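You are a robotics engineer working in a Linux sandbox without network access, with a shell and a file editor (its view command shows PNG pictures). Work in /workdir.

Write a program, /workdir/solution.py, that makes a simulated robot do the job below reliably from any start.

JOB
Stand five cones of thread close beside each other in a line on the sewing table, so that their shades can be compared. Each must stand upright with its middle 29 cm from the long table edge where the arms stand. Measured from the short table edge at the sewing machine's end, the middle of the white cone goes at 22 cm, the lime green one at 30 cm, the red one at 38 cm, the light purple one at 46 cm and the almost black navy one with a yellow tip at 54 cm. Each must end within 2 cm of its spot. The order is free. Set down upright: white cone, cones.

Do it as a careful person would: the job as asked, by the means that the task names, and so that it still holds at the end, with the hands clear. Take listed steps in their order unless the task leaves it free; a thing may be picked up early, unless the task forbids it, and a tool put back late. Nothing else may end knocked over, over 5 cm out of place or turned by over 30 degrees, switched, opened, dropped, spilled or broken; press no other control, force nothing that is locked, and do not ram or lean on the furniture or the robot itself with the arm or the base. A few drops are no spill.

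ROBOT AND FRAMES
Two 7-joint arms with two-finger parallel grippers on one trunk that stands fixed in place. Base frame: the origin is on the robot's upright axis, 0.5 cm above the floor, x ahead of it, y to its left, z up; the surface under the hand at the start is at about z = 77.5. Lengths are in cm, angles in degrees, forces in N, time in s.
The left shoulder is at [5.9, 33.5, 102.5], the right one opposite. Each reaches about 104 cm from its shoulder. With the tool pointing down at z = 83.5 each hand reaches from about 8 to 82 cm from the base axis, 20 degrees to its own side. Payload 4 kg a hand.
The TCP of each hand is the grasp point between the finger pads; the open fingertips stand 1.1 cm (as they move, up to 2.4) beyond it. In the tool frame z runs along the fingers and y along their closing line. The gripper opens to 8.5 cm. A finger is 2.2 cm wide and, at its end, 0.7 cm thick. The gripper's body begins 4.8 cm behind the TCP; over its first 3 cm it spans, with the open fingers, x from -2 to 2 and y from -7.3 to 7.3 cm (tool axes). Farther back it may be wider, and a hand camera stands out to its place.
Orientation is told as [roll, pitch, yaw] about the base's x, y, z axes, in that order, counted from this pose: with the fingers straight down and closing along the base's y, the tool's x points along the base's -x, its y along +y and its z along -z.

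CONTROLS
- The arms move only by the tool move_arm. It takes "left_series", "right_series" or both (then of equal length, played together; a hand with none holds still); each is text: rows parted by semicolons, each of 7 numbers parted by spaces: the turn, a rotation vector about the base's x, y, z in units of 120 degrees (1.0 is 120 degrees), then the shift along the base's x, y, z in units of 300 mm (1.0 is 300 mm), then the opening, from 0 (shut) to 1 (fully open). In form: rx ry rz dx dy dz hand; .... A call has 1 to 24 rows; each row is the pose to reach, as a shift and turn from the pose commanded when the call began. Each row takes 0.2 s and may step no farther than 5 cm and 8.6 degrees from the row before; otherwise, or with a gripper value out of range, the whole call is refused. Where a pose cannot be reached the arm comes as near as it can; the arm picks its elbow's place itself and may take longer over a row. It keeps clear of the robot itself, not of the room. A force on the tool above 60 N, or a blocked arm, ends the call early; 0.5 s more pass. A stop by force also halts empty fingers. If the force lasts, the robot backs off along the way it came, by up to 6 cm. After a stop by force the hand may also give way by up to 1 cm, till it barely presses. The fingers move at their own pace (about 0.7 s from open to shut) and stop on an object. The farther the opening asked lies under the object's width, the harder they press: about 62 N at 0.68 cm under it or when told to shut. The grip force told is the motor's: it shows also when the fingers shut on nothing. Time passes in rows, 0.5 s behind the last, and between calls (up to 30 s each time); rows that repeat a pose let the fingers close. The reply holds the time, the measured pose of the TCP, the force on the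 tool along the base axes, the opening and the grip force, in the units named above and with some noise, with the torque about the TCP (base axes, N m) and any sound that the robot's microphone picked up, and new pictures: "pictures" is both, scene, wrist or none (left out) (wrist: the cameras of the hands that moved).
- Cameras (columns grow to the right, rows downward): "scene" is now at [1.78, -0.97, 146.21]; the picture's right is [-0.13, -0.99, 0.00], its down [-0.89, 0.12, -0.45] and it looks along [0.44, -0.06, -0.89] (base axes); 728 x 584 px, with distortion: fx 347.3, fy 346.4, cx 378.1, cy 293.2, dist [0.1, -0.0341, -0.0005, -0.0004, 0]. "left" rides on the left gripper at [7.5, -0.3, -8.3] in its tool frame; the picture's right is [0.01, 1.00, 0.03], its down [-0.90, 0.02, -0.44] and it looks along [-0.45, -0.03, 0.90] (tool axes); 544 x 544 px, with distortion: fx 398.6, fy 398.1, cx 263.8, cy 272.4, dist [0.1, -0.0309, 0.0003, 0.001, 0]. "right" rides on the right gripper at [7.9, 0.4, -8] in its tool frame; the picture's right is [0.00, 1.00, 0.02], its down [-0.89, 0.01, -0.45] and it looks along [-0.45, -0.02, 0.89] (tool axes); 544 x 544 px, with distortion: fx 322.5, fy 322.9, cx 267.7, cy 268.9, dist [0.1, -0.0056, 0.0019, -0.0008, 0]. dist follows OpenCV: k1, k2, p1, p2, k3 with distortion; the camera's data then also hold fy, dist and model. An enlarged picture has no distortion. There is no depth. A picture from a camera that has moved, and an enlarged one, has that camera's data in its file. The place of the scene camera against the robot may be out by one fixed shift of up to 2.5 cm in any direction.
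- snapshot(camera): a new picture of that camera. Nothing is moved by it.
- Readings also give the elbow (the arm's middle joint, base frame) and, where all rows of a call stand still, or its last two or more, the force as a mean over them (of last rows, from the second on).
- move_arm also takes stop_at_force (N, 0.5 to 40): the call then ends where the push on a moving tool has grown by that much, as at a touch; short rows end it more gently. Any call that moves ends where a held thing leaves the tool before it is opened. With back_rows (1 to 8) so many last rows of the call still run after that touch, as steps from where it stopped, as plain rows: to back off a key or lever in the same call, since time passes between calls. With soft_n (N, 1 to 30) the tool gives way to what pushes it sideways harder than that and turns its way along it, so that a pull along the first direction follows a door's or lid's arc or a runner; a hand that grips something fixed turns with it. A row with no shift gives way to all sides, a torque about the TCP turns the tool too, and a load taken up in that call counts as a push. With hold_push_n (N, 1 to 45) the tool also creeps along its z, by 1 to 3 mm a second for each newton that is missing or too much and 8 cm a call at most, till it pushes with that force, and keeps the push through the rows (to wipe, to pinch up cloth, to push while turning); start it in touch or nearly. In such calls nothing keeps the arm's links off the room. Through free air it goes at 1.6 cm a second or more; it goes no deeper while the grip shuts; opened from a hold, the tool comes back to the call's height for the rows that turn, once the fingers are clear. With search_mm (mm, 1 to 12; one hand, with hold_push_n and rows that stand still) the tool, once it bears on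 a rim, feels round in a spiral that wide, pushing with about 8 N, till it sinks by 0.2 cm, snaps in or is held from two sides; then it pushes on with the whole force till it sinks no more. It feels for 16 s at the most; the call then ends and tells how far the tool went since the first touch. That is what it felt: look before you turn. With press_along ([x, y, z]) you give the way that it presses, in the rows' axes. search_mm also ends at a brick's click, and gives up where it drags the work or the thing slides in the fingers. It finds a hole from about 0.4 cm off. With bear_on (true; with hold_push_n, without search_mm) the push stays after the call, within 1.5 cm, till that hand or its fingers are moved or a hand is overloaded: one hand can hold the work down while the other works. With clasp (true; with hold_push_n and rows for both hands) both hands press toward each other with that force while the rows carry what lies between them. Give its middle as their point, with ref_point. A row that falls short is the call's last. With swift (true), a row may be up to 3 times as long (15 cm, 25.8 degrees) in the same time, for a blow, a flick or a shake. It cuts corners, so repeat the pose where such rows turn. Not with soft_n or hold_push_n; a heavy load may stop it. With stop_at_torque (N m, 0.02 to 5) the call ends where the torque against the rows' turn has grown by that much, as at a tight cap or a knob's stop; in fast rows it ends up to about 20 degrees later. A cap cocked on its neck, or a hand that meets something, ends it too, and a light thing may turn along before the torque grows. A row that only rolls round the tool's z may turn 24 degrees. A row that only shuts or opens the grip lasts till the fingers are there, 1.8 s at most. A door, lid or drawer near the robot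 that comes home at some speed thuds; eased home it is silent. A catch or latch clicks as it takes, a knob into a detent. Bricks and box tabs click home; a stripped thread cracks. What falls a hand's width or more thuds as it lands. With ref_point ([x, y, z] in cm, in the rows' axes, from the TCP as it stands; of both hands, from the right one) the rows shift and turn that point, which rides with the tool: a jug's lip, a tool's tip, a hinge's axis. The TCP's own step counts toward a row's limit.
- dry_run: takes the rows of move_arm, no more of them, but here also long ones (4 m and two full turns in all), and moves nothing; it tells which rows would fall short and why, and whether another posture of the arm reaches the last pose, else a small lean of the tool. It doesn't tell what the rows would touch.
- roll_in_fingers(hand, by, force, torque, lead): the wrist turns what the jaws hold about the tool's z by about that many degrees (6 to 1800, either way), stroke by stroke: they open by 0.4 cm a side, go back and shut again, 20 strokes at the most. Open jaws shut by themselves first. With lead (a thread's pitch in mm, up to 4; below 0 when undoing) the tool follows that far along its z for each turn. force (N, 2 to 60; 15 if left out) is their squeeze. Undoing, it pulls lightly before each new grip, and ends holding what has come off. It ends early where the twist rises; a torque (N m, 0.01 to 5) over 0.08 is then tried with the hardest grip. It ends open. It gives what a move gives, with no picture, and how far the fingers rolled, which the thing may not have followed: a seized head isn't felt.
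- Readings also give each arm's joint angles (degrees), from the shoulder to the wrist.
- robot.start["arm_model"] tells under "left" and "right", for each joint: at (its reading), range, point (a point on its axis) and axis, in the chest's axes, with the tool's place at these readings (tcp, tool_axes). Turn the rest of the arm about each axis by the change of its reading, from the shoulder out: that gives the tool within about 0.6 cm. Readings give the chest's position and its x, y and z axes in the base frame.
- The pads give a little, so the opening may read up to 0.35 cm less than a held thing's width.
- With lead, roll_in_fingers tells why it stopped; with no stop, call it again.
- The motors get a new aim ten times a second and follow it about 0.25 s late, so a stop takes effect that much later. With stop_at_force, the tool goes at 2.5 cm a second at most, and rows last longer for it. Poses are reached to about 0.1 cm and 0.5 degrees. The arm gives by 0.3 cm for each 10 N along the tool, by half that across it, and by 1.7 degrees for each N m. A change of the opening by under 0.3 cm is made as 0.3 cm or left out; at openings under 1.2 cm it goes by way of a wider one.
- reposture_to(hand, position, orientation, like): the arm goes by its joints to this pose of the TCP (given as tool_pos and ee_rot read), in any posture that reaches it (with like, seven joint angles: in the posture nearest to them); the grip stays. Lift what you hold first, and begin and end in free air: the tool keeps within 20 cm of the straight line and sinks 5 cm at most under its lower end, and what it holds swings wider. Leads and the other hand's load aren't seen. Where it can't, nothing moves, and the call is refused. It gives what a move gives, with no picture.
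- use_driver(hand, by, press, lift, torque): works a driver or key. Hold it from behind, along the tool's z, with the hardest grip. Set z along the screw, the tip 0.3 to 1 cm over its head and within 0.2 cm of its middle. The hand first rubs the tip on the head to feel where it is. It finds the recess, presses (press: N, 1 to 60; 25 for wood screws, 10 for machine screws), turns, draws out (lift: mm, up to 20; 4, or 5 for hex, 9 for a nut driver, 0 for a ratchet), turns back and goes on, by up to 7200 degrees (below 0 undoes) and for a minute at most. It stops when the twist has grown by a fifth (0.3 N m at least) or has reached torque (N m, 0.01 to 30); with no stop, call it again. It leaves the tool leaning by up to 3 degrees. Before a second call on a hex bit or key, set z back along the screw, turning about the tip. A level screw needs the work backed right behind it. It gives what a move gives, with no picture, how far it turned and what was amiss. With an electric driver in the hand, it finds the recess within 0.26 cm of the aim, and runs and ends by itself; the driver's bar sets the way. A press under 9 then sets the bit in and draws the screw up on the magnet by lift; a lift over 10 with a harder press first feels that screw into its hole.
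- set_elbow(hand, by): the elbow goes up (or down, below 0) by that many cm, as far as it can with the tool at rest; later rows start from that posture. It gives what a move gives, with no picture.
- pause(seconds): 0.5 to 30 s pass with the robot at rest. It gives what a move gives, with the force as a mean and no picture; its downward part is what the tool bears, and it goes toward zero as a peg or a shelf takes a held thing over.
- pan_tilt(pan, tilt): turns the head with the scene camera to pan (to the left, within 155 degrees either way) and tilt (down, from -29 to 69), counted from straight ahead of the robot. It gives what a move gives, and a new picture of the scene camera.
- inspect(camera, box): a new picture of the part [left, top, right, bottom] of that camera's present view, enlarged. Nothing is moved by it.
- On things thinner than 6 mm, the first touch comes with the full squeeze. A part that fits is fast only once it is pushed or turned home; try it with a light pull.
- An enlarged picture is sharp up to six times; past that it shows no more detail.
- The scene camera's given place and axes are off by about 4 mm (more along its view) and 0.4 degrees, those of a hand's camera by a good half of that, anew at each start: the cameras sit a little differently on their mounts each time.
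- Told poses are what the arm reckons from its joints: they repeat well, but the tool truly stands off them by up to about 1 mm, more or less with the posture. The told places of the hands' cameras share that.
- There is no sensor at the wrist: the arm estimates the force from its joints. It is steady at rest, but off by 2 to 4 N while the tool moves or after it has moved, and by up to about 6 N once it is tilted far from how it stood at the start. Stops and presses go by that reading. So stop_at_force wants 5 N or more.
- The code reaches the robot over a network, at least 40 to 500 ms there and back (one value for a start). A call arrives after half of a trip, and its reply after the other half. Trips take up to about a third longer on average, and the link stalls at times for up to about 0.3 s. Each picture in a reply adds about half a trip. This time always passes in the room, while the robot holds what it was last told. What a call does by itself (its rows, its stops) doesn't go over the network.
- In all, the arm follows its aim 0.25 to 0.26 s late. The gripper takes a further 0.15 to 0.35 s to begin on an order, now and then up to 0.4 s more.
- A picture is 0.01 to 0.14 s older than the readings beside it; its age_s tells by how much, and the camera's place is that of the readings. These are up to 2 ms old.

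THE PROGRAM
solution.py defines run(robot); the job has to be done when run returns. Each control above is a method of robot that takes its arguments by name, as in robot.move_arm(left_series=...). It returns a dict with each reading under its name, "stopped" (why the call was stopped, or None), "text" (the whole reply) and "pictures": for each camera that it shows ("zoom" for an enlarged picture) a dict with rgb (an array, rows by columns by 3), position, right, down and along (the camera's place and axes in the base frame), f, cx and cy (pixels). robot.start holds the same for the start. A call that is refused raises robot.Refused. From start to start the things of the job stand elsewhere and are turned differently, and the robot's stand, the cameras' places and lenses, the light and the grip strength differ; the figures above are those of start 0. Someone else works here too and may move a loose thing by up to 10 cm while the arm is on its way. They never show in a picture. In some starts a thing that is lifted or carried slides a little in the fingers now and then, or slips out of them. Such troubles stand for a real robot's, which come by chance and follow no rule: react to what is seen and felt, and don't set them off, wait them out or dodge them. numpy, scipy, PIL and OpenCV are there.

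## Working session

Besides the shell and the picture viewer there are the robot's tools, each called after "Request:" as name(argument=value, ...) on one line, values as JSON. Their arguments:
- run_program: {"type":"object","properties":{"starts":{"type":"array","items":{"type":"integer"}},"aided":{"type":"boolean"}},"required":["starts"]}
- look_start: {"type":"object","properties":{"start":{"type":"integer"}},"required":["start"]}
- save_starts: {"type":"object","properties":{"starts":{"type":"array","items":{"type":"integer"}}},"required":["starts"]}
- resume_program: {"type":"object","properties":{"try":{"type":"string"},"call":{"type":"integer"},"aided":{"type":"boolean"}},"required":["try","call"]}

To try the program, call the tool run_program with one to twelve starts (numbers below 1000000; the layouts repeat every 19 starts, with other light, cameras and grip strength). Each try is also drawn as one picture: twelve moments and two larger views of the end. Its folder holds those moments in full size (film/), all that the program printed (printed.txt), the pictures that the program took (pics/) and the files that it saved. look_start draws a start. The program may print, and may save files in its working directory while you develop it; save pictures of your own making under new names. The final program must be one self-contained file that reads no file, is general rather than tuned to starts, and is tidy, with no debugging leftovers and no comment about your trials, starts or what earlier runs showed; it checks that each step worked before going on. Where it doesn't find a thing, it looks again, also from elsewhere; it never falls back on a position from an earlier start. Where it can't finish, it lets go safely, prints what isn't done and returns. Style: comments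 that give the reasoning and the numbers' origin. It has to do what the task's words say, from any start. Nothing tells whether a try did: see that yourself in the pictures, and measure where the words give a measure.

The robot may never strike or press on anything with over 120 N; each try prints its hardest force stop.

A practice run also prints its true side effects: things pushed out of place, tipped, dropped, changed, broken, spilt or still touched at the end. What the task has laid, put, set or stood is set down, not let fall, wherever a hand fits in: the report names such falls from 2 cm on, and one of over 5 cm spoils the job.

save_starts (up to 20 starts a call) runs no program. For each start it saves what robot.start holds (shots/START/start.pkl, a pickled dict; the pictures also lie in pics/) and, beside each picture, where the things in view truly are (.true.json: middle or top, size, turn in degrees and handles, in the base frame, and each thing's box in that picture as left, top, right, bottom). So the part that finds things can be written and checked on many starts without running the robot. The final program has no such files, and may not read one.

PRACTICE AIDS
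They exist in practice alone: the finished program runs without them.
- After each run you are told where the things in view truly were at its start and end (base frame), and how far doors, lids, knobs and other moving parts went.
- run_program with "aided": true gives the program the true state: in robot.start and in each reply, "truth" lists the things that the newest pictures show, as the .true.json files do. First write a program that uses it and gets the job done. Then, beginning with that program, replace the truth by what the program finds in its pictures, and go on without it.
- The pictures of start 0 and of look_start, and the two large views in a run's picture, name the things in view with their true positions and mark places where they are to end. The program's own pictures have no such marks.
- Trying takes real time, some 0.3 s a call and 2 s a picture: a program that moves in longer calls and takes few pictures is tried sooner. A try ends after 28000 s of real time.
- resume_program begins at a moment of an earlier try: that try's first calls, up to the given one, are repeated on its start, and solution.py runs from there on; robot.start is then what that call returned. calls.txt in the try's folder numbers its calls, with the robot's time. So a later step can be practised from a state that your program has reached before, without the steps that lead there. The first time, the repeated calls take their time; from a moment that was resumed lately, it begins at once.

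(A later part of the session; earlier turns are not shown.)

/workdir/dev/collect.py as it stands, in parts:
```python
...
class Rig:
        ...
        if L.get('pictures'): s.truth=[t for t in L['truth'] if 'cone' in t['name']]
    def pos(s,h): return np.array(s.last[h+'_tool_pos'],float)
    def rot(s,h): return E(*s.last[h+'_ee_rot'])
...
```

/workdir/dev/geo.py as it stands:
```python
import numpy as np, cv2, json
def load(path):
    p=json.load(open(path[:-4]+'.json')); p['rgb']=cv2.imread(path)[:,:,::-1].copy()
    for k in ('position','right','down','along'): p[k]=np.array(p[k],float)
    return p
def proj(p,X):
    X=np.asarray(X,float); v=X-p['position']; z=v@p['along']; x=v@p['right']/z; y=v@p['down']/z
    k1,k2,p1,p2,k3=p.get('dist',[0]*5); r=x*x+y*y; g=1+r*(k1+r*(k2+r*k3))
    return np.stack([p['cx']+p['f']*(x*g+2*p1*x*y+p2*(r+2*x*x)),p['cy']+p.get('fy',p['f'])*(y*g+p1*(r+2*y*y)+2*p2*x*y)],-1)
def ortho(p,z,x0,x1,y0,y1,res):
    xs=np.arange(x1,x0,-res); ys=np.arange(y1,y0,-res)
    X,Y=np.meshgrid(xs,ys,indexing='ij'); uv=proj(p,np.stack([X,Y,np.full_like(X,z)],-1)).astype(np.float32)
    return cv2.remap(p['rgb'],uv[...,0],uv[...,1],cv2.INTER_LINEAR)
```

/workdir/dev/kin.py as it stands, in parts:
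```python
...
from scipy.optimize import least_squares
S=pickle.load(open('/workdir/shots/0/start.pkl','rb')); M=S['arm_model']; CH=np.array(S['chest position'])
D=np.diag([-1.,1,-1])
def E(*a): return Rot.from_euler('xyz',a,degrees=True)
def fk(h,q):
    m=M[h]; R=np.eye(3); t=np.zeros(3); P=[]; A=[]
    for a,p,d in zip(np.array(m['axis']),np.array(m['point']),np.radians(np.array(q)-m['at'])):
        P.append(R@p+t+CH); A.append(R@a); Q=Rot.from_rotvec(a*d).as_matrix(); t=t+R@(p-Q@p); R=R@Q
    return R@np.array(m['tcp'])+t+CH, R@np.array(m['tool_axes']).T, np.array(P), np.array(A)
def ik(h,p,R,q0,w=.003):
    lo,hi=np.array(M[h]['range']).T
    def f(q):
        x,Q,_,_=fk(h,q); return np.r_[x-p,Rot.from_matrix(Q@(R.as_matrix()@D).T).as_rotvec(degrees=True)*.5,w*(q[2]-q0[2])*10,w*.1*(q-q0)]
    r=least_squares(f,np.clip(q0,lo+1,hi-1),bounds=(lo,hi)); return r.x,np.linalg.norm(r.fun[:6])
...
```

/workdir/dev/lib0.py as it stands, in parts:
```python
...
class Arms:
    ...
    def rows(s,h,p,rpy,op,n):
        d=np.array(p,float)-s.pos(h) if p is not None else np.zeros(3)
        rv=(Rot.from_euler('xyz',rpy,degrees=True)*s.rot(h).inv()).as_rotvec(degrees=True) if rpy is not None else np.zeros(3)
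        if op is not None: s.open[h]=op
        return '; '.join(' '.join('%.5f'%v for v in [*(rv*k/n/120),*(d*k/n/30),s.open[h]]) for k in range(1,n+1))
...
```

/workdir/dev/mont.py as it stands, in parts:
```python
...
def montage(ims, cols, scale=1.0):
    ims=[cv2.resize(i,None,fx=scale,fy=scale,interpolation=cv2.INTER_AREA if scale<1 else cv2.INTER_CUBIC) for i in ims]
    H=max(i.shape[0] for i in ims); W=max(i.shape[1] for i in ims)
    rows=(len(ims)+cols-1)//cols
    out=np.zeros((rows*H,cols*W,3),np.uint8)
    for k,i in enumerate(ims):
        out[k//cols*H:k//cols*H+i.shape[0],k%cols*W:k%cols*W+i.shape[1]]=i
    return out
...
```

```bash
cd /workdir && python3 - <<'EOF'
import sys; sys.path.insert(0,'dev')
from kin import *
for p,lean in [((42,31,118),28),((44,31,118),28),((34,42,116),24),((36,42,116),24)]:
    for j3 in (0,-15,-30):
        R=E(-lean,0,0)*E(0,0,90)
        q,e=ik('left',np.array(p),R,np.array([-10,20,j3,70,10,90,80.]))
        print(p,np.round(R.as_euler('xyz',degrees=True)),np.round(q),round(e,2),np.round(fk('left',q)[2][[3,5]]).tolist(), np.round((R.as_matrix()@D)[:,2],2))
EOF
cat > dev/data.py <<'EOF'
import json,glob,os,numpy as np,cv2
from geo import load
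NAMES=['white','green','red','purple','navy']
def dataset(dirs):
    for d in dirs:
        L=json.load(open(d+'/log.json')); F=sorted(glob.glob(d+'/pics/*.png'))
        by={c:[f for f in F if f.endswith(c+'.png')] for c in('left','right','scene','zoom')}
        full=[(i,[t for t in l['truth'] if 'cone' in t['name']]) for i,l in enumerate(L)]
        full=[f for f in full if len(f[1])==5]
        z0=[t for l in L for t in l['truth'] if 'table' in t['name']][0]['top'][2]
        for i,l in enumerate(L):
            f=by[l['cam']].pop(0); cones={}
            near=[x for x in full if x[0]<=i][-1:]+[x for x in full if x[0]>i][:1]
            ts=[t for t in l['truth'] if 'cone' in t['name']]
            if len(ts)==5: cones=dict(zip(NAMES,ts))
            else:
                for t in ts:
                    dd=[min(np.hypot(*(np.array(t['centre'])-x[1][k]['centre'])[:2]) for x in near) for k in range(5)]
                    if min(dd)<3: cones[NAMES[int(np.argmin(dd))]]=t
            every=dict(zip(NAMES,near[0][1])); every.update(cones)
            yield dict(file=f,cam=l['cam'],tag=l['tag'],cones=cones,every=every,z0=z0,read=l['read'],dir=d,
                       table=[t for l in L for t in l['truth'] if 'table' in t['name']][0])
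EOF
cat > dev/v.py <<'EOF'
import cv2
import numpy as np
from scipy.spatial.transform import Rotation

UP = np.array([0.0, 0.0, 1.0])

# The cones, measured on an enlarged side view (cm; heights count from the foot).
LENGTH = 11.4                       # they are 11.3 to 11.5 long
WIND_LOW, WIND_HIGH = 0.8, 9.8      # the straight part of the winding ...
R_LOW, R_HIGH = 2.15, 1.75          # ... and its radius at both ends
TAPER = (R_LOW - R_HIGH) / (WIND_HIGH - WIND_LOW)
R_FOOT, R_TIP, R_HOLE = 1.83, 1.07, 0.65
TIP_FROM = 10.2                     # the bare tube sticks out of the winding from here
LYING_HEIGHT = 1.95                 # of the middle of a cone that lies on its winding


def unit(v):
    return v / (np.linalg.norm(v, axis=-1, keepdims=True) + 1e-9)


def radius_at(height):
    return R_LOW - TAPER * (height - WIND_LOW)


class View:
    """A picture together with the geometry of the camera that took it."""

    def __init__(self, picture, shift=0.0):
        self.origin = np.asarray(picture["position"], float) + shift
        self.axes = np.array([picture[k] for k in ("right", "down", "along")], float)
        self.focal = np.array([picture["f"], picture.get("fy", picture["f"])])
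        self.centre = np.array([picture["cx"], picture["cy"]])
        self.dist = np.asarray(picture.get("dist", np.zeros(5)), float)
        self.rgb = cv2.GaussianBlur(picture["rgb"].astype(np.float32), (0, 0), 0.6)
        # Logarithms make contrasts independent of the light; the offset tames the grain in the dark.
        self.log = np.log(self.rgb + 20)
        self._edges = {}

    def project(self, points):
        """Pixels of base-frame points; points far outside the lens's field land off the picture."""
        local = (points - self.origin) @ self.axes.T
        depth = np.maximum(local[..., 2], 1e-3)
        x, y = local[..., 0] / depth, local[..., 1] / depth
        k1, k2, p1, p2, k3 = self.dist
        r2 = np.minimum(x * x + y * y, 3.0)
        gain = 1 + r2 * (k1 + r2 * (k2 + r2 * k3))
        bent = np.stack([x * gain + 2 * p1 * x * y + p2 * (r2 + 2 * x * x),
                         y * gain + 2 * p2 * x * y + p1 * (r2 + 2 * y * y)], -1)
        return np.clip(bent * self.focal + self.centre, -1e4, 1e4)

    def rays(self, pixels):
        matrix = np.array([[self.focal[0], 0, self.centre[0]], [0, self.focal[1], self.centre[1]], [0, 0, 1]])
        flat = cv2.undistortPoints(np.asarray(pixels, float).reshape(-1, 1, 2), matrix, self.dist)[:, 0]
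        return unit(np.c_[flat, np.ones(len(flat))] @ self.axes)

    def on_level(self, rays, z):
        """Where rays from the camera meet the level z."""
        return self.origin + rays * (z - self.origin[2]) / np.minimum(rays[..., 2:], -1e-3)

    def shows(self, pixels):
        return ((pixels >= 1) & (pixels <= np.array(self.rgb.shape[1::-1]) - 2)).all(-1)

    def sample(self, image, pixels):
        """Values of an image at a 2-D array of pixels."""
        return cv2.remap(image, pixels.astype(np.float32), None, cv2.INTER_LINEAR, borderMode=cv2.BORDER_REPLICATE)

    def pixels_per_cm(self, point):
        return self.focal[0] / max((point - self.origin) @ self.axes[2], 1.0)

    def edges(self, blur):
        """Edge directions as doubled-angle vectors: near 1 long on the crest of any clear edge, however
        faint, and near 0 in grain, so a white cone on the pale table counts like a dark one."""
        if blur not in self._edges:
            smooth = cv2.GaussianBlur(self.log, (0, 0), blur)
            gx, gy = (cv2.Sobel(smooth, cv2.CV_32F, *d, scale=blur / 8) for d in ((1, 0), (0, 1)))
            xx, yy, xy = (gx * gx).sum(2), (gy * gy).sum(2), (gx * gy).sum(2)
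            size = 2 * int(1.5 * blur) + 1
            crest = cv2.dilate(xx + yy, np.ones((size, size), np.uint8))
            grain = 4 * np.median(xx + yy) + 1e-4
            self._edges[blur] = np.dstack([xx - yy, 2 * xy]) / (crest + grain)[..., None]
        return self._edges[blur]


def facing_frame(eye, middle, axis):
    """For cones (N x 3 each): the foot, the directions toward the eye and sideways, the eye's height along
    the axis, and the angle round the axis at which the winding turns away from the eye."""
    foot = middle - axis * LENGTH / 2
    height = ((eye - foot) * axis).sum(-1, keepdims=True)
    off = eye - foot - height * axis
    toward = unit(off + 1e-6 * np.cross(axis, [0.6, 0.8, 0.0]))
    cosine = radius_at(height) / (np.linalg.norm(off, axis=-1, keepdims=True) + 1e-6)
    return foot, toward, np.cross(axis, toward), height, np.arccos(np.clip(cosine, -1, 1))


def outline(eye, middle, axis):
    """Points (N x P x 3), tangents and weights (cm of line) of the edges that cones show to an eye."""
    foot, toward, side, height, limb = facing_frame(eye, middle, axis)
    foot, toward, side, axis = (v[:, None] for v in (foot, toward, side, axis))
    ones, spread = np.ones_like(limb), np.linspace(-0.92, 0.92, 12)
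    parts = []

    def add(h, r, angle, length, along):
        out = np.cos(angle)[..., None] * toward + np.sin(angle)[..., None] * side
        points = foot + np.reshape(h, (-1, 1)) * axis + np.reshape(r, (-1, 1)) * out
        tangent = np.broadcast_to(axis - TAPER * out if along else np.cross(axis, out), points.shape)
        parts.append((points, tangent, np.broadcast_to(length / points.shape[1], points.shape[:2])))

    def rim(h, r, front):
        half = np.where(front, limb, np.pi - limb)
        add(h, r, np.where(front, 0, np.pi) + half * spread, 2 * half * r, False)

    heights = np.linspace(WIND_LOW + 0.3, WIND_HIGH - 0.3, 14)
    has_sides = np.minimum(3 * np.sin(limb), 1)
    for sign in (-1, 1):
        add(heights, radius_at(heights), sign * limb, has_sides * (WIND_HIGH - WIND_LOW), True)
        add([TIP_FROM + 0.4, LENGTH - 0.3], R_TIP, sign * limb, has_sides * 1.0, True)
    rim(WIND_LOW - 0.1, R_LOW - 0.05, height > WIND_LOW)
    rim(WIND_HIGH + 0.1, R_HIGH - 0.05, height < WIND_HIGH)
    # The tube's mouth shows whole once the eye is well past the tip, else only its near half.
    mouth = (height > LENGTH + 2) * 1.0
    add(LENGTH - 0.1, R_TIP, ones * spread * np.pi / 2, ones * np.pi * R_TIP, False)
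    add(LENGTH - 0.1, R_TIP, np.pi + ones * spread * np.pi / 2, mouth * np.pi * R_TIP, False)
    add(LENGTH, R_HOLE, ones * spread * np.pi, mouth * 2 * np.pi * R_HOLE, False)
    return [np.concatenate(p, 1) for p in zip(*parts)]


def match(view, middle, axis, blur):
    """How well the picture's edges follow the outlines of supposed cones: 1 all along, 0 by chance."""
    points, tangents, weight = outline(view.origin, middle, axis)
    pixels = view.project(points)
    run = view.project(points + 0.05 * tangents) - pixels
    # A line counts by its length in the picture, so one that is seen end-on counts for little.
    weight = weight * np.linalg.norm(run, axis=-1) * np.linalg.norm(points - view.origin, axis=-1)
    tx, ty = np.moveaxis(unit(run), -1, 0)
    field = view.sample(view.edges(blur), pixels)
    agree = field[..., 0] * (ty * ty - tx * tx) - field[..., 1] * 2 * tx * ty
    seen = weight * view.shows(pixels)
    return (agree * seen).sum(1) / np.maximum(seen.sum(1), 0.7 * weight.sum(1) + 1e-9)


def fit(view, middle, axis, shifts, turns=()):
    """The best matching pose near a guess. shifts (cm) and turns (rotation vectors, rad) span the freedom
    and its likely size. Returns middle, axis and the match."""
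    moves = np.array([np.r_[s, 0, 0, 0] for s in shifts] + [np.r_[0, 0, 0, t] for t in turns])
    # The model is true to about a millimetre, so the edges are blurred by that much.
    blur = float(np.clip(round(0.07 * view.pixels_per_cm(middle)), 1, 3))
    draws = np.random.default_rng(0).normal(size=(7, 50 * len(moves), len(moves)))
    draws[:, 0] = 0
    for k, draw in enumerate(draws):
        step = 0.6 ** k * draw @ moves
        middles, axes = middle + step[:, :3], unit(axis + np.cross(step[:, 3:], axis))
        scores = match(view, middles, axes, blur * (2 if k < 2 else 1))
        best = scores.argmax()
        middle, axis = middles[best], axes[best]
    return middle, axis, float(scores[best])


def winding_colours(view, middle, axis):
    """Colours over the side of the winding that faces the camera, as logarithms of their ratio to the
    table's colour, which takes out each camera's brightness and cast. Rows run along the axis."""
    foot, toward, side, _, _ = facing_frame(view.origin, middle[None], axis[None])
    reach = np.linalg.norm(np.cross(view.origin - middle, axis))
    if reach > 8:
        h, angle = np.linspace(2, 8.5, 8)[:, None, None], np.linspace(-0.8, 0.8, 5)[None, :, None]
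        r = radius_at(h)
    else:
        # From straight above only the winding's shoulder shows, away from the tube.
        h, angle, r = WIND_HIGH + 0.2, np.linspace(-1.8, 1.8, 8)[:, None, None], np.linspace(1.35, 1.6, 5)[None, :, None]
    points = foot + h * axis + r * (np.cos(angle) * toward + np.sin(angle) * side)
    return np.log((view.sample(view.rgb, view.project(points)) + 6) / (view.table_colour + 6))


def table_colour(view):
    """The table is the largest pale area in every picture: the median of the brighter half."""
    pixels = view.rgb[::4, ::4].reshape(-1, 3)
    level = pixels.min(1)
    return np.median(pixels[level > 0.6 * np.percentile(level, 90)], 0)


def tip_candidates(view, z, area):
    """Places at the level z where a dark hole lies in a bright ring, the clearest first."""
    step = 0.12
    grid = np.stack(np.meshgrid(np.arange(*area[0], step), np.arange(*area[1], step), [z], indexing="ij"), -1)[:, :, 0]
    pixels = view.project(grid)
    # Red and green carry both the white and the yellow tube.
    plan = view.sample(view.log[..., :2].mean(2), pixels)
    ring_width, hole = (cv2.GaussianBlur(plan, (0, 0), s / step) for s in (0.08, 0.25))
    angles = np.arange(12) * np.pi / 6
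    offsets = np.round((R_TIP + R_HOLE) / 2 / step * np.c_[np.cos(angles), np.sin(angles)]).astype(int)
    contrast = np.min([np.roll(ring_width, o, (0, 1)) for o in offsets], 0) - hole
    peaks = (contrast > 0.08) & (contrast == cv2.dilate(contrast, np.ones((15, 15), np.uint8))) & view.shows(pixels)
    return grid[peaks][np.argsort(-contrast[peaks])[:12]], np.sort(contrast[peaks])[::-1][:12]
EOF
cat > dev/t1.py <<'EOF'
import sys,glob,time,pickle; sys.path.insert(0,'dev')
from v import *; from data import *
out=[]; T=0;n=0
for d in dataset(sorted(glob.glob('runs/00[45]_*'))):
    if d['tag'] not in('survey','hover','lying','start') or d['cam']=='scene': continue
    if d['tag']=='survey' and n%2 and d['cam']!='zoom': n+=1; continue
    n+=1; t=time.time()
    v=View(load(d['file'])); v.table_colour=table_colour(v); z0=d['z0']
    c,con=tip_candidates(v,z0+LENGTH,((15,72),(-55,48))); found=set()
    for p,k in zip(c,con):
        m,a,s=fit(v,p-UP*LENGTH/2,UP,[[.15,0,0],[0,.15,0]])
        col=winding_colours(v,m,a); lab=None; err=None
        for nm,t_ in d['every'].items():
            e=m[:2]-t_['centre'][:2]
            if np.hypot(*e)<(3.3 if d['cam']=='zoom' else 1.5) and t_['tilt']<5: lab=nm; err=e; found.add(nm)
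        out.append(dict(file=d['file'],cam=d['cam'],tag=d['tag'],lab=lab,err=err,s=s,k=k,col=col,m=m))
    T+=time.time()-t
    for nm,t_ in d['cones'].items():
        px=v.project(np.array(t_['centre'])+UP*5.7)
        if nm not in found and t_['tilt']<5 and (px>15).all() and px[0]<v.rgb.shape[1]-15 and (px[1]<320 or d['cam']=='zoom'): print('miss',d['file'],d['tag'],nm,px.round())
print(T/n); pickle.dump(out,open('dev/t1.pkl','wb'))
EOF
time python3 dev/t1.py | tail -30
```

```text
(42, 31, 118) [-0. 28. 90.] [-19.   9.  -0.  78. -27. 101. 106.] 0.0 [[12.0, 36.0, 144.0], [42.0, 46.0, 145.0]] [ 0.   -0.47 -0.88]
(42, 31, 118) [-0. 28. 90.] [-31.  10. -15.  78. -25. 100. 104.] 0.0 [[12.0, 37.0, 144.0], [42.0, 46.0, 145.0]] [ 0.   -0.47 -0.88]
(42, 31, 118) [-0. 28. 90.] [-43.  11. -30.  78. -22.  99. 101.] 0.0 [[11.0, 39.0, 144.0], [42.0, 46.0, 145.0]] [ 0.   -0.47 -0.88]
(44, 31, 118) [-0. 28. 90.] [-18.  12.  -0.  75. -27. 101. 105.] 0.0 [[14.0, 36.0, 144.0], [44.0, 46.0, 145.0]] [ 0.   -0.47 -0.88]
(44, 31, 118) [-0. 28. 90.] [-30.  13. -15.  75. -24. 100. 102.] 0.0 [[14.0, 38.0, 144.0], [44.0, 46.0, 145.0]] [ 0.   -0.47 -0.88]
(44, 31, 118) [-0. 28. 90.] [-40.  14. -30.  74. -21.  98.  99.] 0.0 [[13.0, 40.0, 143.0], [44.0, 46.0, 145.0]] [ 0.   -0.47 -0.88]
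(34, 42, 116) [-0. 24. 90.] [-38.   5.   0.  85. -19. 104. 125.] 0.0 [[9.0, 36.0, 144.0], [34.0, 55.0, 144.0]] [ 0.   -0.41 -0.91]
(34, 42, 116) [-0. 24. 90.] [-51.   6. -15.  84. -18. 104. 124.] 0.0 [[8.0, 37.0, 144.0], [34.0, 55.0, 144.0]] [ 0.   -0.41 -0.91]
(34, 42, 116) [-0. 24. 90.] [-64.   7. -30.  84. -17. 103. 122.] 0.0 [[8.0, 38.0, 144.0], [34.0, 55.0, 144.0]] [ 0.   -0.41 -0.91]
(36, 42, 116) [-0. 24. 90.] [-36.   8.   0.  82. -20. 104. 123.] 0.0 [[10.0, 37.0, 144.0], [36.0, 55.0, 144.0]] [ 0.   -0.41 -0.91]
(36, 42, 116) [-0. 24. 90.] [-48.   8. -15.  82. -18. 103. 121.] 0.0 [[9.0, 38.0, 144.0], [36.0, 55.0, 144.0]] [ 0.   -0.41 -0.91]
(36, 42, 116) [-0. 24. 90.] [-61.   9. -30.  82. -16. 102. 119.] 0.0 [[9.0, 39.0, 144.0], [36.0, 55.0, 144.0]] [ 0.   -0.41 -0.91]
miss runs/005_start13/pics/003_zoom.png survey purple [673. 259.]
miss runs/005_start15/pics/003_zoom.png survey purple [579. 202.]
0.1876311569570381
real	1m0.668s
user	0m58.072s
sys	0m2.049s
```

```bash
cd /workdir && cat > dev/t2.py <<'EOF'
import pickle,numpy as np,sys
o=pickle.load(open('dev/t1.pkl','rb'))
pc=lambda a:np.round(np.percentile(a,[0,2,50,98,100]),2).tolist()
for nm in ('white','green','red','purple','navy',None):
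    r=[x for x in o if x['lab']==nm and (nm is None or x['s']>.2)]
    c=np.array([np.median(x['col'].reshape(-1,3),0) for x in r])
    print(nm,len(r),'score',pc([x['s'] for x in o if x['lab']==nm]),'ring',pc([x['k'] for x in r]))
    if nm: print('   L',pc(c.mean(1)),'R-G',pc(c[:,0]-c[:,1]),'B-G',pc(c[:,2]-c[:,1]))
for cam in('left','right','zoom'):
  for tag in('survey','hover'):
    r=[np.hypot(*x['err']) for x in o if x['lab'] and x['cam']==cam and x['tag']==tag and x['s']>.4]
    if r: print(cam,tag,pc(r))
print([(x['file'][5:],x['lab'],round(x['s'],2),round(x['k'],2)) for x in sorted([x for x in o if x['lab']],key=lambda x:x['s'])[:10]])
print([(x['file'][5:],x['m'].round().tolist(),round(x['s'],2),round(float(x['k']),2)) for x in sorted([x for x in o if not x['lab']],key=lambda x:-x['s'])[:8]])
EOF
python3 dev/t2.py | sed 's/np.float32//g'
```

```text
white 101 score [0.07, 0.13, 0.41, 0.56, 0.6] ring [0.1, 0.12, 1.32, 1.83, 1.9]
   L [-0.51, -0.43, -0.24, 0.26, 0.36] R-G [-0.05, -0.04, 0.01, 0.05, 0.06] B-G [-0.11, -0.08, -0.02, 0.06, 0.08]
green 119 score [0.1, 0.19, 0.52, 0.68, 0.7] ring [0.09, 0.13, 1.28, 1.58, 1.62]
   L [-1.36, -1.26, -0.98, -0.31, -0.25] R-G [-0.32, -0.29, -0.23, -0.16, -0.13] B-G [-1.04, -0.91, -0.68, -0.49, -0.43]
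red 120 score [0.44, 0.46, 0.6, 0.73, 0.74] ring [0.59, 1.11, 1.37, 1.61, 1.74]
   L [-2.44, -2.34, -1.91, -1.31, -1.3] R-G [1.09, 1.15, 1.62, 2.12, 2.17] B-G [-0.57, -0.52, 0.41, 0.83, 1.02]
purple 124 score [0.11, 0.22, 0.51, 0.64, 0.67] ring [0.09, 0.16, 1.4, 1.61, 1.65]
   L [-1.15, -1.12, -0.96, -0.41, -0.35] R-G [-0.01, 0.0, 0.06, 0.16, 0.18] B-G [0.14, 0.19, 0.28, 0.37, 0.38]
navy 98 score [0.19, 0.27, 0.65, 0.78, 0.79] ring [0.16, 0.79, 1.5, 1.69, 1.72]
   L [-2.68, -2.53, -2.03, -1.19, -1.17] R-G [-0.26, -0.23, -0.14, -0.03, 0.03] B-G [0.07, 0.11, 0.3, 0.39, 0.48]
None 1626 score [-0.08, -0.01, 0.09, 0.3, 0.53] ring [0.08, 0.08, 0.15, 0.91, 1.34]
left survey [0.04, 0.08, 0.3, 0.59, 0.82]
left hover [0.05, 0.06, 0.23, 0.68, 0.72]
right survey [0.04, 0.06, 0.28, 0.87, 0.93]
right hover [0.02, 0.03, 0.15, 0.37, 0.44]
zoom survey [0.09, 0.3, 1.42, 3.11, 3.23]
[('005_start11/pics/005_left.png', 'white', 0.07, (0.22)), ('005_start15/pics/005_left.png', 'white', 0.1, (0.26)), ('004_start3/pics/028_left.png', 'green', 0.1, (0.09)), ('005_start13/pics/055_right.png', 'purple', 0.11, (0.14)), ('005_start18/pics/063_left.png', 'white', 0.13, (0.21)), ('005_start18/pics/041_left.png', 'white', 0.13, (0.15)), ('005_start2/pics/002_left.png', 'green', 0.15, (0.09)), ('004_start1/pics/000_left.png', 'white', 0.15, (0.14)), ('005_start16/pics/019_left.png', 'white', 0.15, (0.09)), ('005_start16/pics/069_left.png', 'white', 0.15, (0.14))]
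[('005_start15/pics/003_zoom.png', [56.0, -36.0, 84.0], 0.53, 1.31), ('005_start13/pics/003_zoom.png', [46.0, -46.0, 83.0], 0.46, 1.33), ('005_start13/pics/079_left.png', [53.0, -12.0, 83.0], 0.42, 0.14), ('004_start1/pics/054_left.png', [56.0, 1.0, 84.0], 0.42, 0.16), ('005_start13/pics/094_left.png', [53.0, -12.0, 83.0], 0.41, 0.17), ('005_start15/pics/000_right.png', [51.0, -32.0, 84.0], 0.39, 0.14), ('005_start13/pics/017_left.png', [40.0, -7.0, 83.0], 0.37, 0.16), ('004_start1/pics/000_left.png', [42.0, 4.0, 84.0], 0.36, 0.09)]
```

```bash
cd /workdir && cat >> dev/v.py <<'EOF'


def lying_axes(headings):
    """A cone lies on its winding, so its axis dips toward the tip by the taper."""
    return unit(np.c_[headings, np.full(len(headings), -TAPER)])


def lying_candidates(view, z, area):
    """Poses of lying cones that would explain a straight line in the picture, the best matching first."""
    # The darkest of the three channels sets even the lime green off from the table.
    grey = np.clip(view.rgb.min(2) * 200 / view.table_colour.min(), 0, 255).astype(np.uint8)
    lines = cv2.createLineSegmentDetector(scale=0.6, quant=1.0).detect(grey)[0]
    if lines is None:
        return []
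    rays = view.rays(lines).reshape(-1, 2, 3)
    ends = view.on_level(rays, z + LYING_HEIGHT)
    middle, run = ends.mean(1), ends[:, 1] - ends[:, 0]
    length = np.linalg.norm(run, axis=1)
    keep = (length > 3) & (length < 13) & within(middle, area)
    if not keep.any():
        return []
    middle, run, rays = middle[keep], unit(run[keep]), rays[keep]
    # The line's plane through the camera touches the cone, whose axis is one radius off that plane.
    normal = unit(np.cross(rays[:, 0], rays[:, 1]))[:, :2]
    across = np.c_[normal / np.maximum((normal ** 2).sum(1, keepdims=True), 0.3), np.zeros(len(normal))] * LYING_HEIGHT
    middles, axes = [], []
    for side in (-1, 1):
        for way in (-1, 1):
            axis = lying_axes((way * run - side * TAPER * unit(across))[:, :2])
            for slide in (-2.4, -1.2, 0, 1.2, 2.4):
                middles.append(middle + side * across + way * (slide + 0.4) * run)
                axes.append(axis)
    middles, axes = np.concatenate(middles), np.concatenate(axes)
    scores = match(view, middles, axes, 2.0)
    found = []
    while len(found) < 8 and scores.max() > 0.15:
        best = scores.argmax()
        found.append((middles[best], axes[best]))
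        scores[np.linalg.norm(middles - middles[best], axis=1) < 3] = 0
    return found


def within(points, area):
    low, high = np.transpose(area)
    return ((points[..., :2] >= low) & (points[..., :2] <= high)).all(-1)


def fit_lying(view, middle, axis):
    """Both ends are tried as the tip. Returns the better fit and by how much it beats the other."""
    fits = [fit(view, middle, a, [0.6 * a * [1, 1, 0], 0.25 * np.cross(UP, a)], [0.05 * UP])
            for a in lying_axes(unit(np.array([axis[:2], -axis[:2]])))]
    fits.sort(key=lambda f: -f[2])
    return *fits[0], fits[0][2] - fits[1][2]
EOF
cat > dev/draw.py <<'EOF'
import cv2,numpy as np
def overlay(v,outline,m,a,size=260,text='',span=8):
    P,T,W=outline(v.origin,m[None],a[None]); px=v.project(P)[0]; c=v.project(m); r=span*v.pixels_per_cm(m); k=size/(2*r)
    M=np.array([[k,0,size/2-k*c[0]],[0,k,size/2-k*c[1]]])
    im=cv2.warpAffine(v.rgb[:,:,::-1].clip(0,255).astype(np.uint8),M,(size,size),flags=cv2.INTER_CUBIC)
    for p,w in zip(px,W[0]):
        if w>.01: cv2.circle(im,tuple(((M@[*p,1])*8).astype(int).tolist()),8,(255,255,0),-1,cv2.LINE_AA,3)
    cv2.putText(im,text,(2,14),0,.45,(0,0,255),1,cv2.LINE_AA); return im
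EOF
cat > dev/t3.py <<'EOF'
import sys,glob,time,pickle; sys.path.insert(0,'dev')
from v import *; from data import *; from draw import *; from mont import montage
ims=[];rows=[];T=[]
for d in dataset(sorted(glob.glob('runs/00[45]_*'))):
    ly={k:t for k,t in d['cones'].items() if t['tilt']>80}
    if not ly or d['cam']=='scene' or d['tag'] not in('survey','lying'): continue
    t0=time.time(); v=View(load(d['file'])); v.table_colour=table_colour(v); z0=d['z0']
    found={}
    for m,a in lying_candidates(v,z0,((15,72),(-55,48))):
        m,a,s,lead=fit_lying(v,m,a); lab=None
        for nm,t in ly.items():
            e=np.hypot(*(m-t['centre'])[:2])
            if e<(3.5 if d['cam']=='zoom' else 1.5): lab=nm; found[nm]=1; err=e
        col=winding_colours(v,m,a)
        up=min([np.hypot(*(m-t['centre'])[:2]) for t in d['every'].values()])
        rows.append(dict(lab=lab,s=s,lead=lead,col=col,file=d['file'],m=m,err=err if lab else up,cam=d['cam'],im=overlay(v,outline,m,a,200,f"{lab} {s:.2f} {lead:.2f} {d['cam'][0]}")))
    T.append(time.time()-t0)
    for nm,t in ly.items():
        px=v.project(np.array(t['centre']))
        if nm not in found and (px>30).all() and px[0]<v.rgb.shape[1]-30 and (px[1]<320 or d['cam']=='zoom'): print('miss',d['file'],nm,px.round())
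print(np.mean(T)); pickle.dump(rows,open('dev/t3.pkl','wb'))
pos=sorted([r for r in rows if r['lab']],key=lambda r:r['s']); neg=sorted([r for r in rows if not r['lab']],key=lambda r:-r['s'])
print(len(pos),[round(r['s'],2) for r in pos][::3],sorted(round(r['lead'],2) for r in pos)[:20],np.percentile([r['err'] for r in pos if r['cam']!='zoom'],[50,90,100]))
cv2.imwrite('dev/a.png',montage([r['im'] for r in pos[:14]+[r for r in pos if r['lab']=='white'][-7:]+neg[:14]],7))
EOF
time python3 dev/t3.py | tail
```

```text
miss runs/005_start11/pics/051_left.png red [247. 268.]
miss runs/005_start11/pics/062_left.png green [176. 251.]
miss runs/005_start11/pics/062_left.png red [247. 269.]
miss runs/005_start11/pics/074_left.png green [175. 250.]
miss runs/005_start11/pics/075_left.png red [201. 126.]
miss runs/005_start18/pics/091_left.png white [227. 134.]
miss runs/005_start5/pics/043_left.png green [93. 83.]
miss runs/005_start5/pics/057_left.png green [95. 82.]
0.5377481747896243
85 [0.38, 0.41, 0.45, 0.45, 0.47, 0.48, 0.49, 0.5, 0.5, 0.52, 0.53, 0.53, 0.54, 0.55, 0.56, 0.57, 0.57, 0.6, 0.61, 0.62, 0.62, 0.63, 0.64, 0.64, 0.65, 0.68, 0.7, 0.71, 0.79] [0.0, 0.01, 0.01, 0.01, 0.01, 0.02, 0.02, 0.02, 0.03, 0.03, 0.03, 0.03, 0.04, 0.04, 0.04, 0.05, 0.05, 0.05, 0.05, 0.05] [0.43051158 0.99145804 1.47023873]
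real	0m42.644s
user	0m40.829s
sys	0m0.569s
```

View /workdir/dev/a.png

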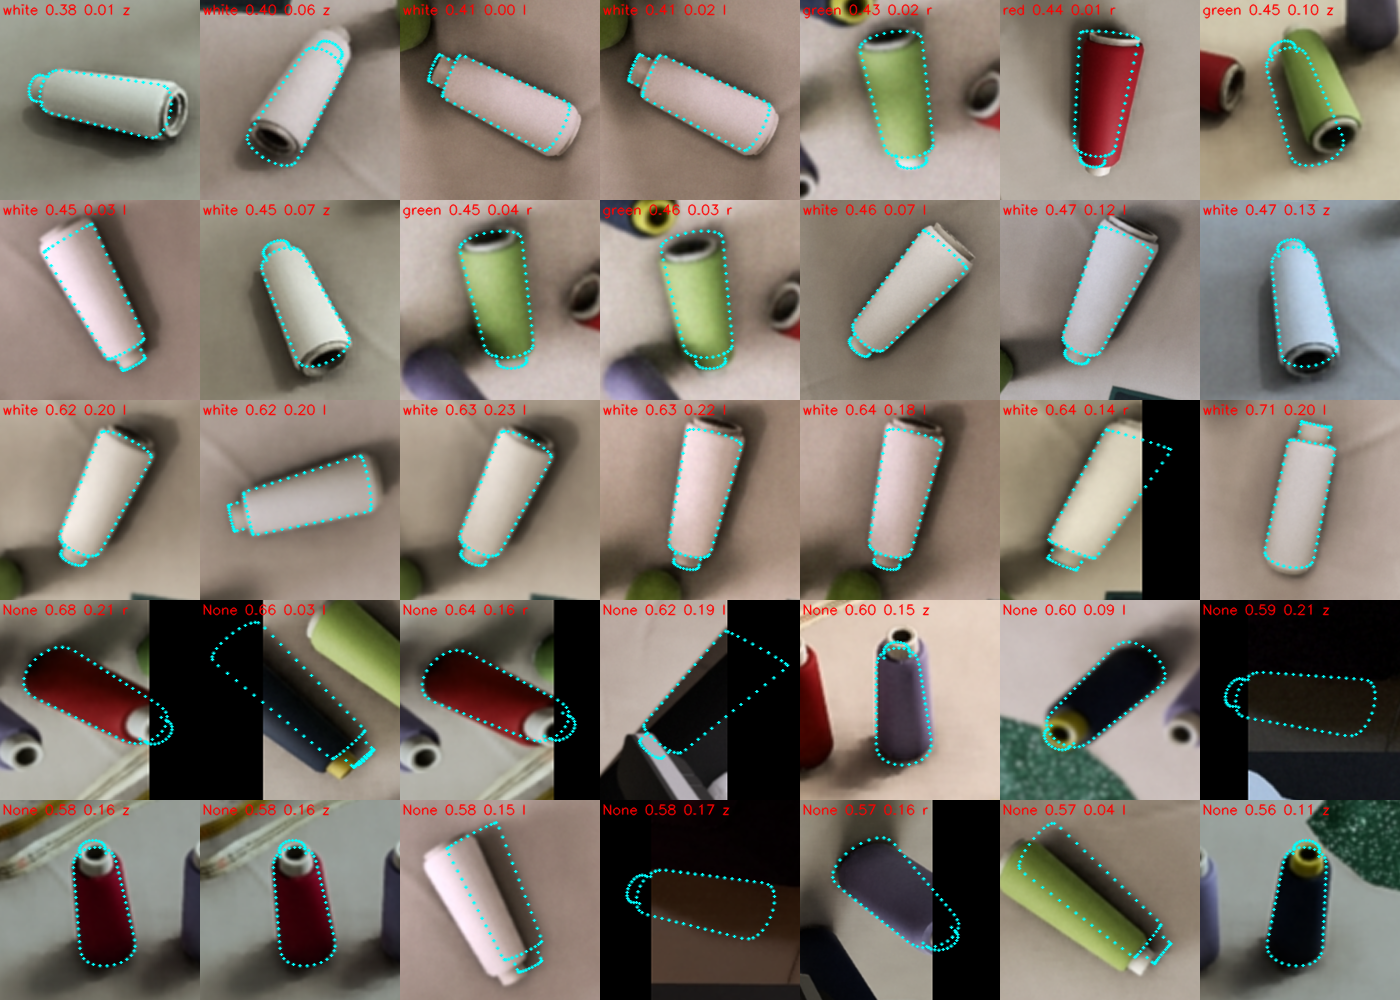

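```bash
cd /workdir && python3 - <<'EOF'
s=open('dev/v.py').read()
a=s.index('    def edges(self'); b=s.index('def facing_frame')
s=s[:a]+'''    def edges(self, blur):
        """Edge directions as doubled-angle vectors: near 1 long on the crest of any sharp edge, however faint,
        and near 0 in grain and soft shadows. So the white cone on the pale table counts like a dark one."""
        if blur not in self._edges:
            (gx, gy), (wide_x, wide_y) = (
                [cv2.Sobel(cv2.GaussianBlur(self.log, (0, 0), s), cv2.CV_32F, *d, scale=blur / 8) for d in ((1, 0), (0, 1))]
                for s in (blur, 3 * blur))
            xx, yy, xy = (gx * gx).sum(2), (gy * gy).sum(2), (gx * gy).sum(2)
            # A shadow's slope survives more blurring; a step's doesn't.
            sharp = np.maximum(np.sqrt(xx + yy) - np.sqrt((wide_x ** 2 + wide_y ** 2).sum(2)), 0)
            size = 2 * int(1.5 * blur) + 1
            crest = cv2.dilate(sharp, np.ones((size, size), np.uint8))
            grain = GR * np.median(sharp) + G0
            strength = sharp / np.hypot(crest, grain)
            self._edges[blur] = np.dstack([xx - yy, 2 * xy]) * (strength / (xx + yy + 1e-12))[..., None]
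        return self._edges[blur]


'''+s[b:]
a=s.index('def outline'); b=s.index('def match')
s=s[:a]+'''def outline(eye, middle, axis):
    """Points (N x P x 3), tangents and weights (cm of line) of the edges that cones show to an eye."""
    foot, toward, side, height, limb = facing_frame(eye, middle, axis)
    foot, toward, side, axis = (v[:, None] for v in (foot, toward, side, axis))
    spread = np.linspace(-0.92, 0.92, 12) * np.ones_like(limb)
    parts = []

    def around(angle):
        return np.cos(angle)[..., None] * toward + np.sin(angle)[..., None] * side

    def add(points, tangents, length):
        parts.append((points, np.broadcast_to(tangents, points.shape),
                      np.broadcast_to(length / points.shape[1], points.shape[:2])))

    def flank(heights, radii, length):
        for out in (around(limb), around(-limb)):
            add(foot + heights[:, None] * axis + radii[:, None] * out, axis - TAPER * out, length * np.minimum(3 * np.sin(limb), 1))

    def shoulder(h, near):
        half = np.where(near, limb, np.pi - limb)
        out = around(np.where(near, 0, np.pi) + half * spread)
        core = foot + h * axis + (radius_at(h) - ROUNDING) * out
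        sight = unit(eye - core)
        tangent = np.cross(axis, out)
        normal = unit(np.cross(tangent, sight))
        normal *= np.sign((normal * out).sum(-1, keepdims=True))
        add(core + ROUNDING * normal, np.cross(normal, sight), 2 * half * radius_at(h))

    def circle(h, r, near_half, far_half):
        for start, shown in ((0, near_half), (np.pi, far_half)):
            out = around(start + spread[:, ::2] * np.pi / 2 + np.pi / 24)
            add(foot + h * axis + r * out, np.cross(axis, out), shown * np.pi * r)

    heights = np.linspace(WIND_LOW + 0.3, WIND_HIGH - 0.3, 14)
    flank(heights, radius_at(heights), WIND_HIGH - WIND_LOW)
    flank(np.array([WIND_HIGH + 0.9, LENGTH - 0.3]), np.full(2, R_TIP), 1.0)
    shoulder(WIND_LOW, height > WIND_LOW)
    shoulder(WIND_HIGH, height < WIND_HIGH)
    # Each end of the tube shows its mouth only to an eye well past it; from above, the winding hides the foot.
    rise = unit(eye - middle)[:, None] @ np.swapaxes(axis, 1, 2)
    tip_mouth, foot_mouth = rise[:, 0] > 0.35, rise[:, 0] < -0.35
    circle(TIP_H, R_TIP, np.ones_like(limb), tip_mouth)
    circle(HOLE_H, R_HOLE, tip_mouth, tip_mouth)
    circle(0.0, R_FOOT, rise[:, 0] < 0.5, foot_mouth)
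    circle(0.0, R_BORE, foot_mouth, foot_mouth)
    return [np.concatenate(p, 1) for p in zip(*parts)]


'''+s[b:]
s=s.replace("LYING_HEIGHT =","ROUNDING=0.45; R_BORE=1.25; TIP_H=11.3; HOLE_H=11.4; GR=6; G0=0.004\nLYING_HEIGHT =").replace("WIND_LOW, WIND_HIGH = 0.8, 9.8","WIND_LOW, WIND_HIGH = 0.9, 9.7")
open('dev/v.py','w').write(s)
EOF
cat > dev/t4.py <<'EOF'
import sys,glob,time,pickle; sys.path.insert(0,'dev')
import v as V
from v import *; from data import *; from draw import *; from mont import montage
items=[];rng=np.random.default_rng(1)
for d in dataset(sorted(glob.glob('runs/00[45]_*'))):
    if d['tag'] not in('around','hover','lying') or (d['tag']!='lying' and rng.random()>.15): continue
    tcp=np.array(d['read'][d['cam']+'_tool_pos'])
    if not d['cones']: continue
    nm,t=min(d['cones'].items(),key=lambda x:np.hypot(*(tcp-x[1]['centre'])[:2]))
    if np.hypot(*(tcp-t['centre'])[:2])>1: continue
    v=View(load(d['file'])); v.table_colour=table_colour(v); m=np.array(t['centre'])
    if t['tilt']<3: a=UP; m,a,s=fit(v,m,a,np.eye(3)*.3,np.eye(3)[:2]*.01)
    elif t['tilt']>80:
        th=np.arange(36)*np.pi/18; A=lying_axes(np.c_[np.cos(th),np.sin(th)])
        sc=match(v,np.tile(m,(36,1)),A,4.0); m,a,s=max((fit(v,m,A[k],np.eye(3)*.3,[UP*.1]) for k in np.argsort(-sc)[:3]),key=lambda f:f[2])
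    else: continue
    b=float(np.clip(round(0.07*v.pixels_per_cm(m)),1,3)); v._edges={b:v.edges(b)}; v.log=None
    items.append([v,m,a,b,nm,d['tag'],s])
def total(refit=False):
    V.TAPER=(V.R_LOW-V.R_HIGH)/(V.WIND_HIGH-V.WIND_LOW); S=[]
    for it in items:
        v,m,a,b=it[:4]; ms=m+J; sc=match(v,ms,np.tile(a,(len(J),1)),b); S.append(sc.max())
        if refit: it[1]=ms[sc.argmax()]; it[6]=sc.max()
    return np.mean(S)
J=np.r_[np.zeros((1,3)),rng.normal(size=(24,3))*.05]
print(len(items),total())
for rep in range(3):
  for k in 'WIND_LOW WIND_HIGH R_LOW R_HIGH R_FOOT R_TIP R_HOLE ROUNDING R_BORE TIP_H HOLE_H'.split():
    x=getattr(V,k); r=[]
    for dx in(-.1,-.04,0,.04,.1): setattr(V,k,x+dx); r.append(total())
    setattr(V,k,x+(-.1,-.04,0,.04,.1)[int(np.argmax(r))])
  print(round(total(True),3),{k:round(getattr(V,k),2) for k in 'WIND_LOW WIND_HIGH R_LOW R_HIGH R_FOOT R_TIP R_HOLE ROUNDING R_BORE TIP_H HOLE_H'.split()})
items.sort(key=lambda i:i[6]); sel=items[:12]+items[12::max(1,len(items)//12)][:12]
cv2.imwrite('dev/a.png',montage([overlay(i[0],V.outline,i[1],i[2],250,f'{i[4]} {i[5]} {i[6]:.2f}') for i in sel],6))
EOF
time python3 dev/t4.py
```

```text
37 0.6404126315398851
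0.658 {'WIND_LOW': 0.9, 'WIND_HIGH': 9.7, 'R_LOW': 2.19, 'R_HIGH': 1.75, 'R_FOOT': 1.73, 'R_TIP': 1.07, 'R_HOLE': 0.65, 'ROUNDING': 0.45, 'R_BORE': 1.35, 'TIP_H': 11.26, 'HOLE_H': 11.3}
0.664 {'WIND_LOW': 0.9, 'WIND_HIGH': 9.7, 'R_LOW': 2.19, 'R_HIGH': 1.75, 'R_FOOT': 1.63, 'R_TIP': 1.07, 'R_HOLE': 0.65, 'ROUNDING': 0.45, 'R_BORE': 1.45, 'TIP_H': 11.3, 'HOLE_H': 11.3}
0.665 {'WIND_LOW': 0.9, 'WIND_HIGH': 9.7, 'R_LOW': 2.19, 'R_HIGH': 1.75, 'R_FOOT': 1.63, 'R_TIP': 1.07, 'R_HOLE': 0.65, 'ROUNDING': 0.45, 'R_BORE': 1.55, 'TIP_H': 11.3, 'HOLE_H': 11.3}
real	0m19.035s
user	0m17.505s
sys	0m0.282s
```

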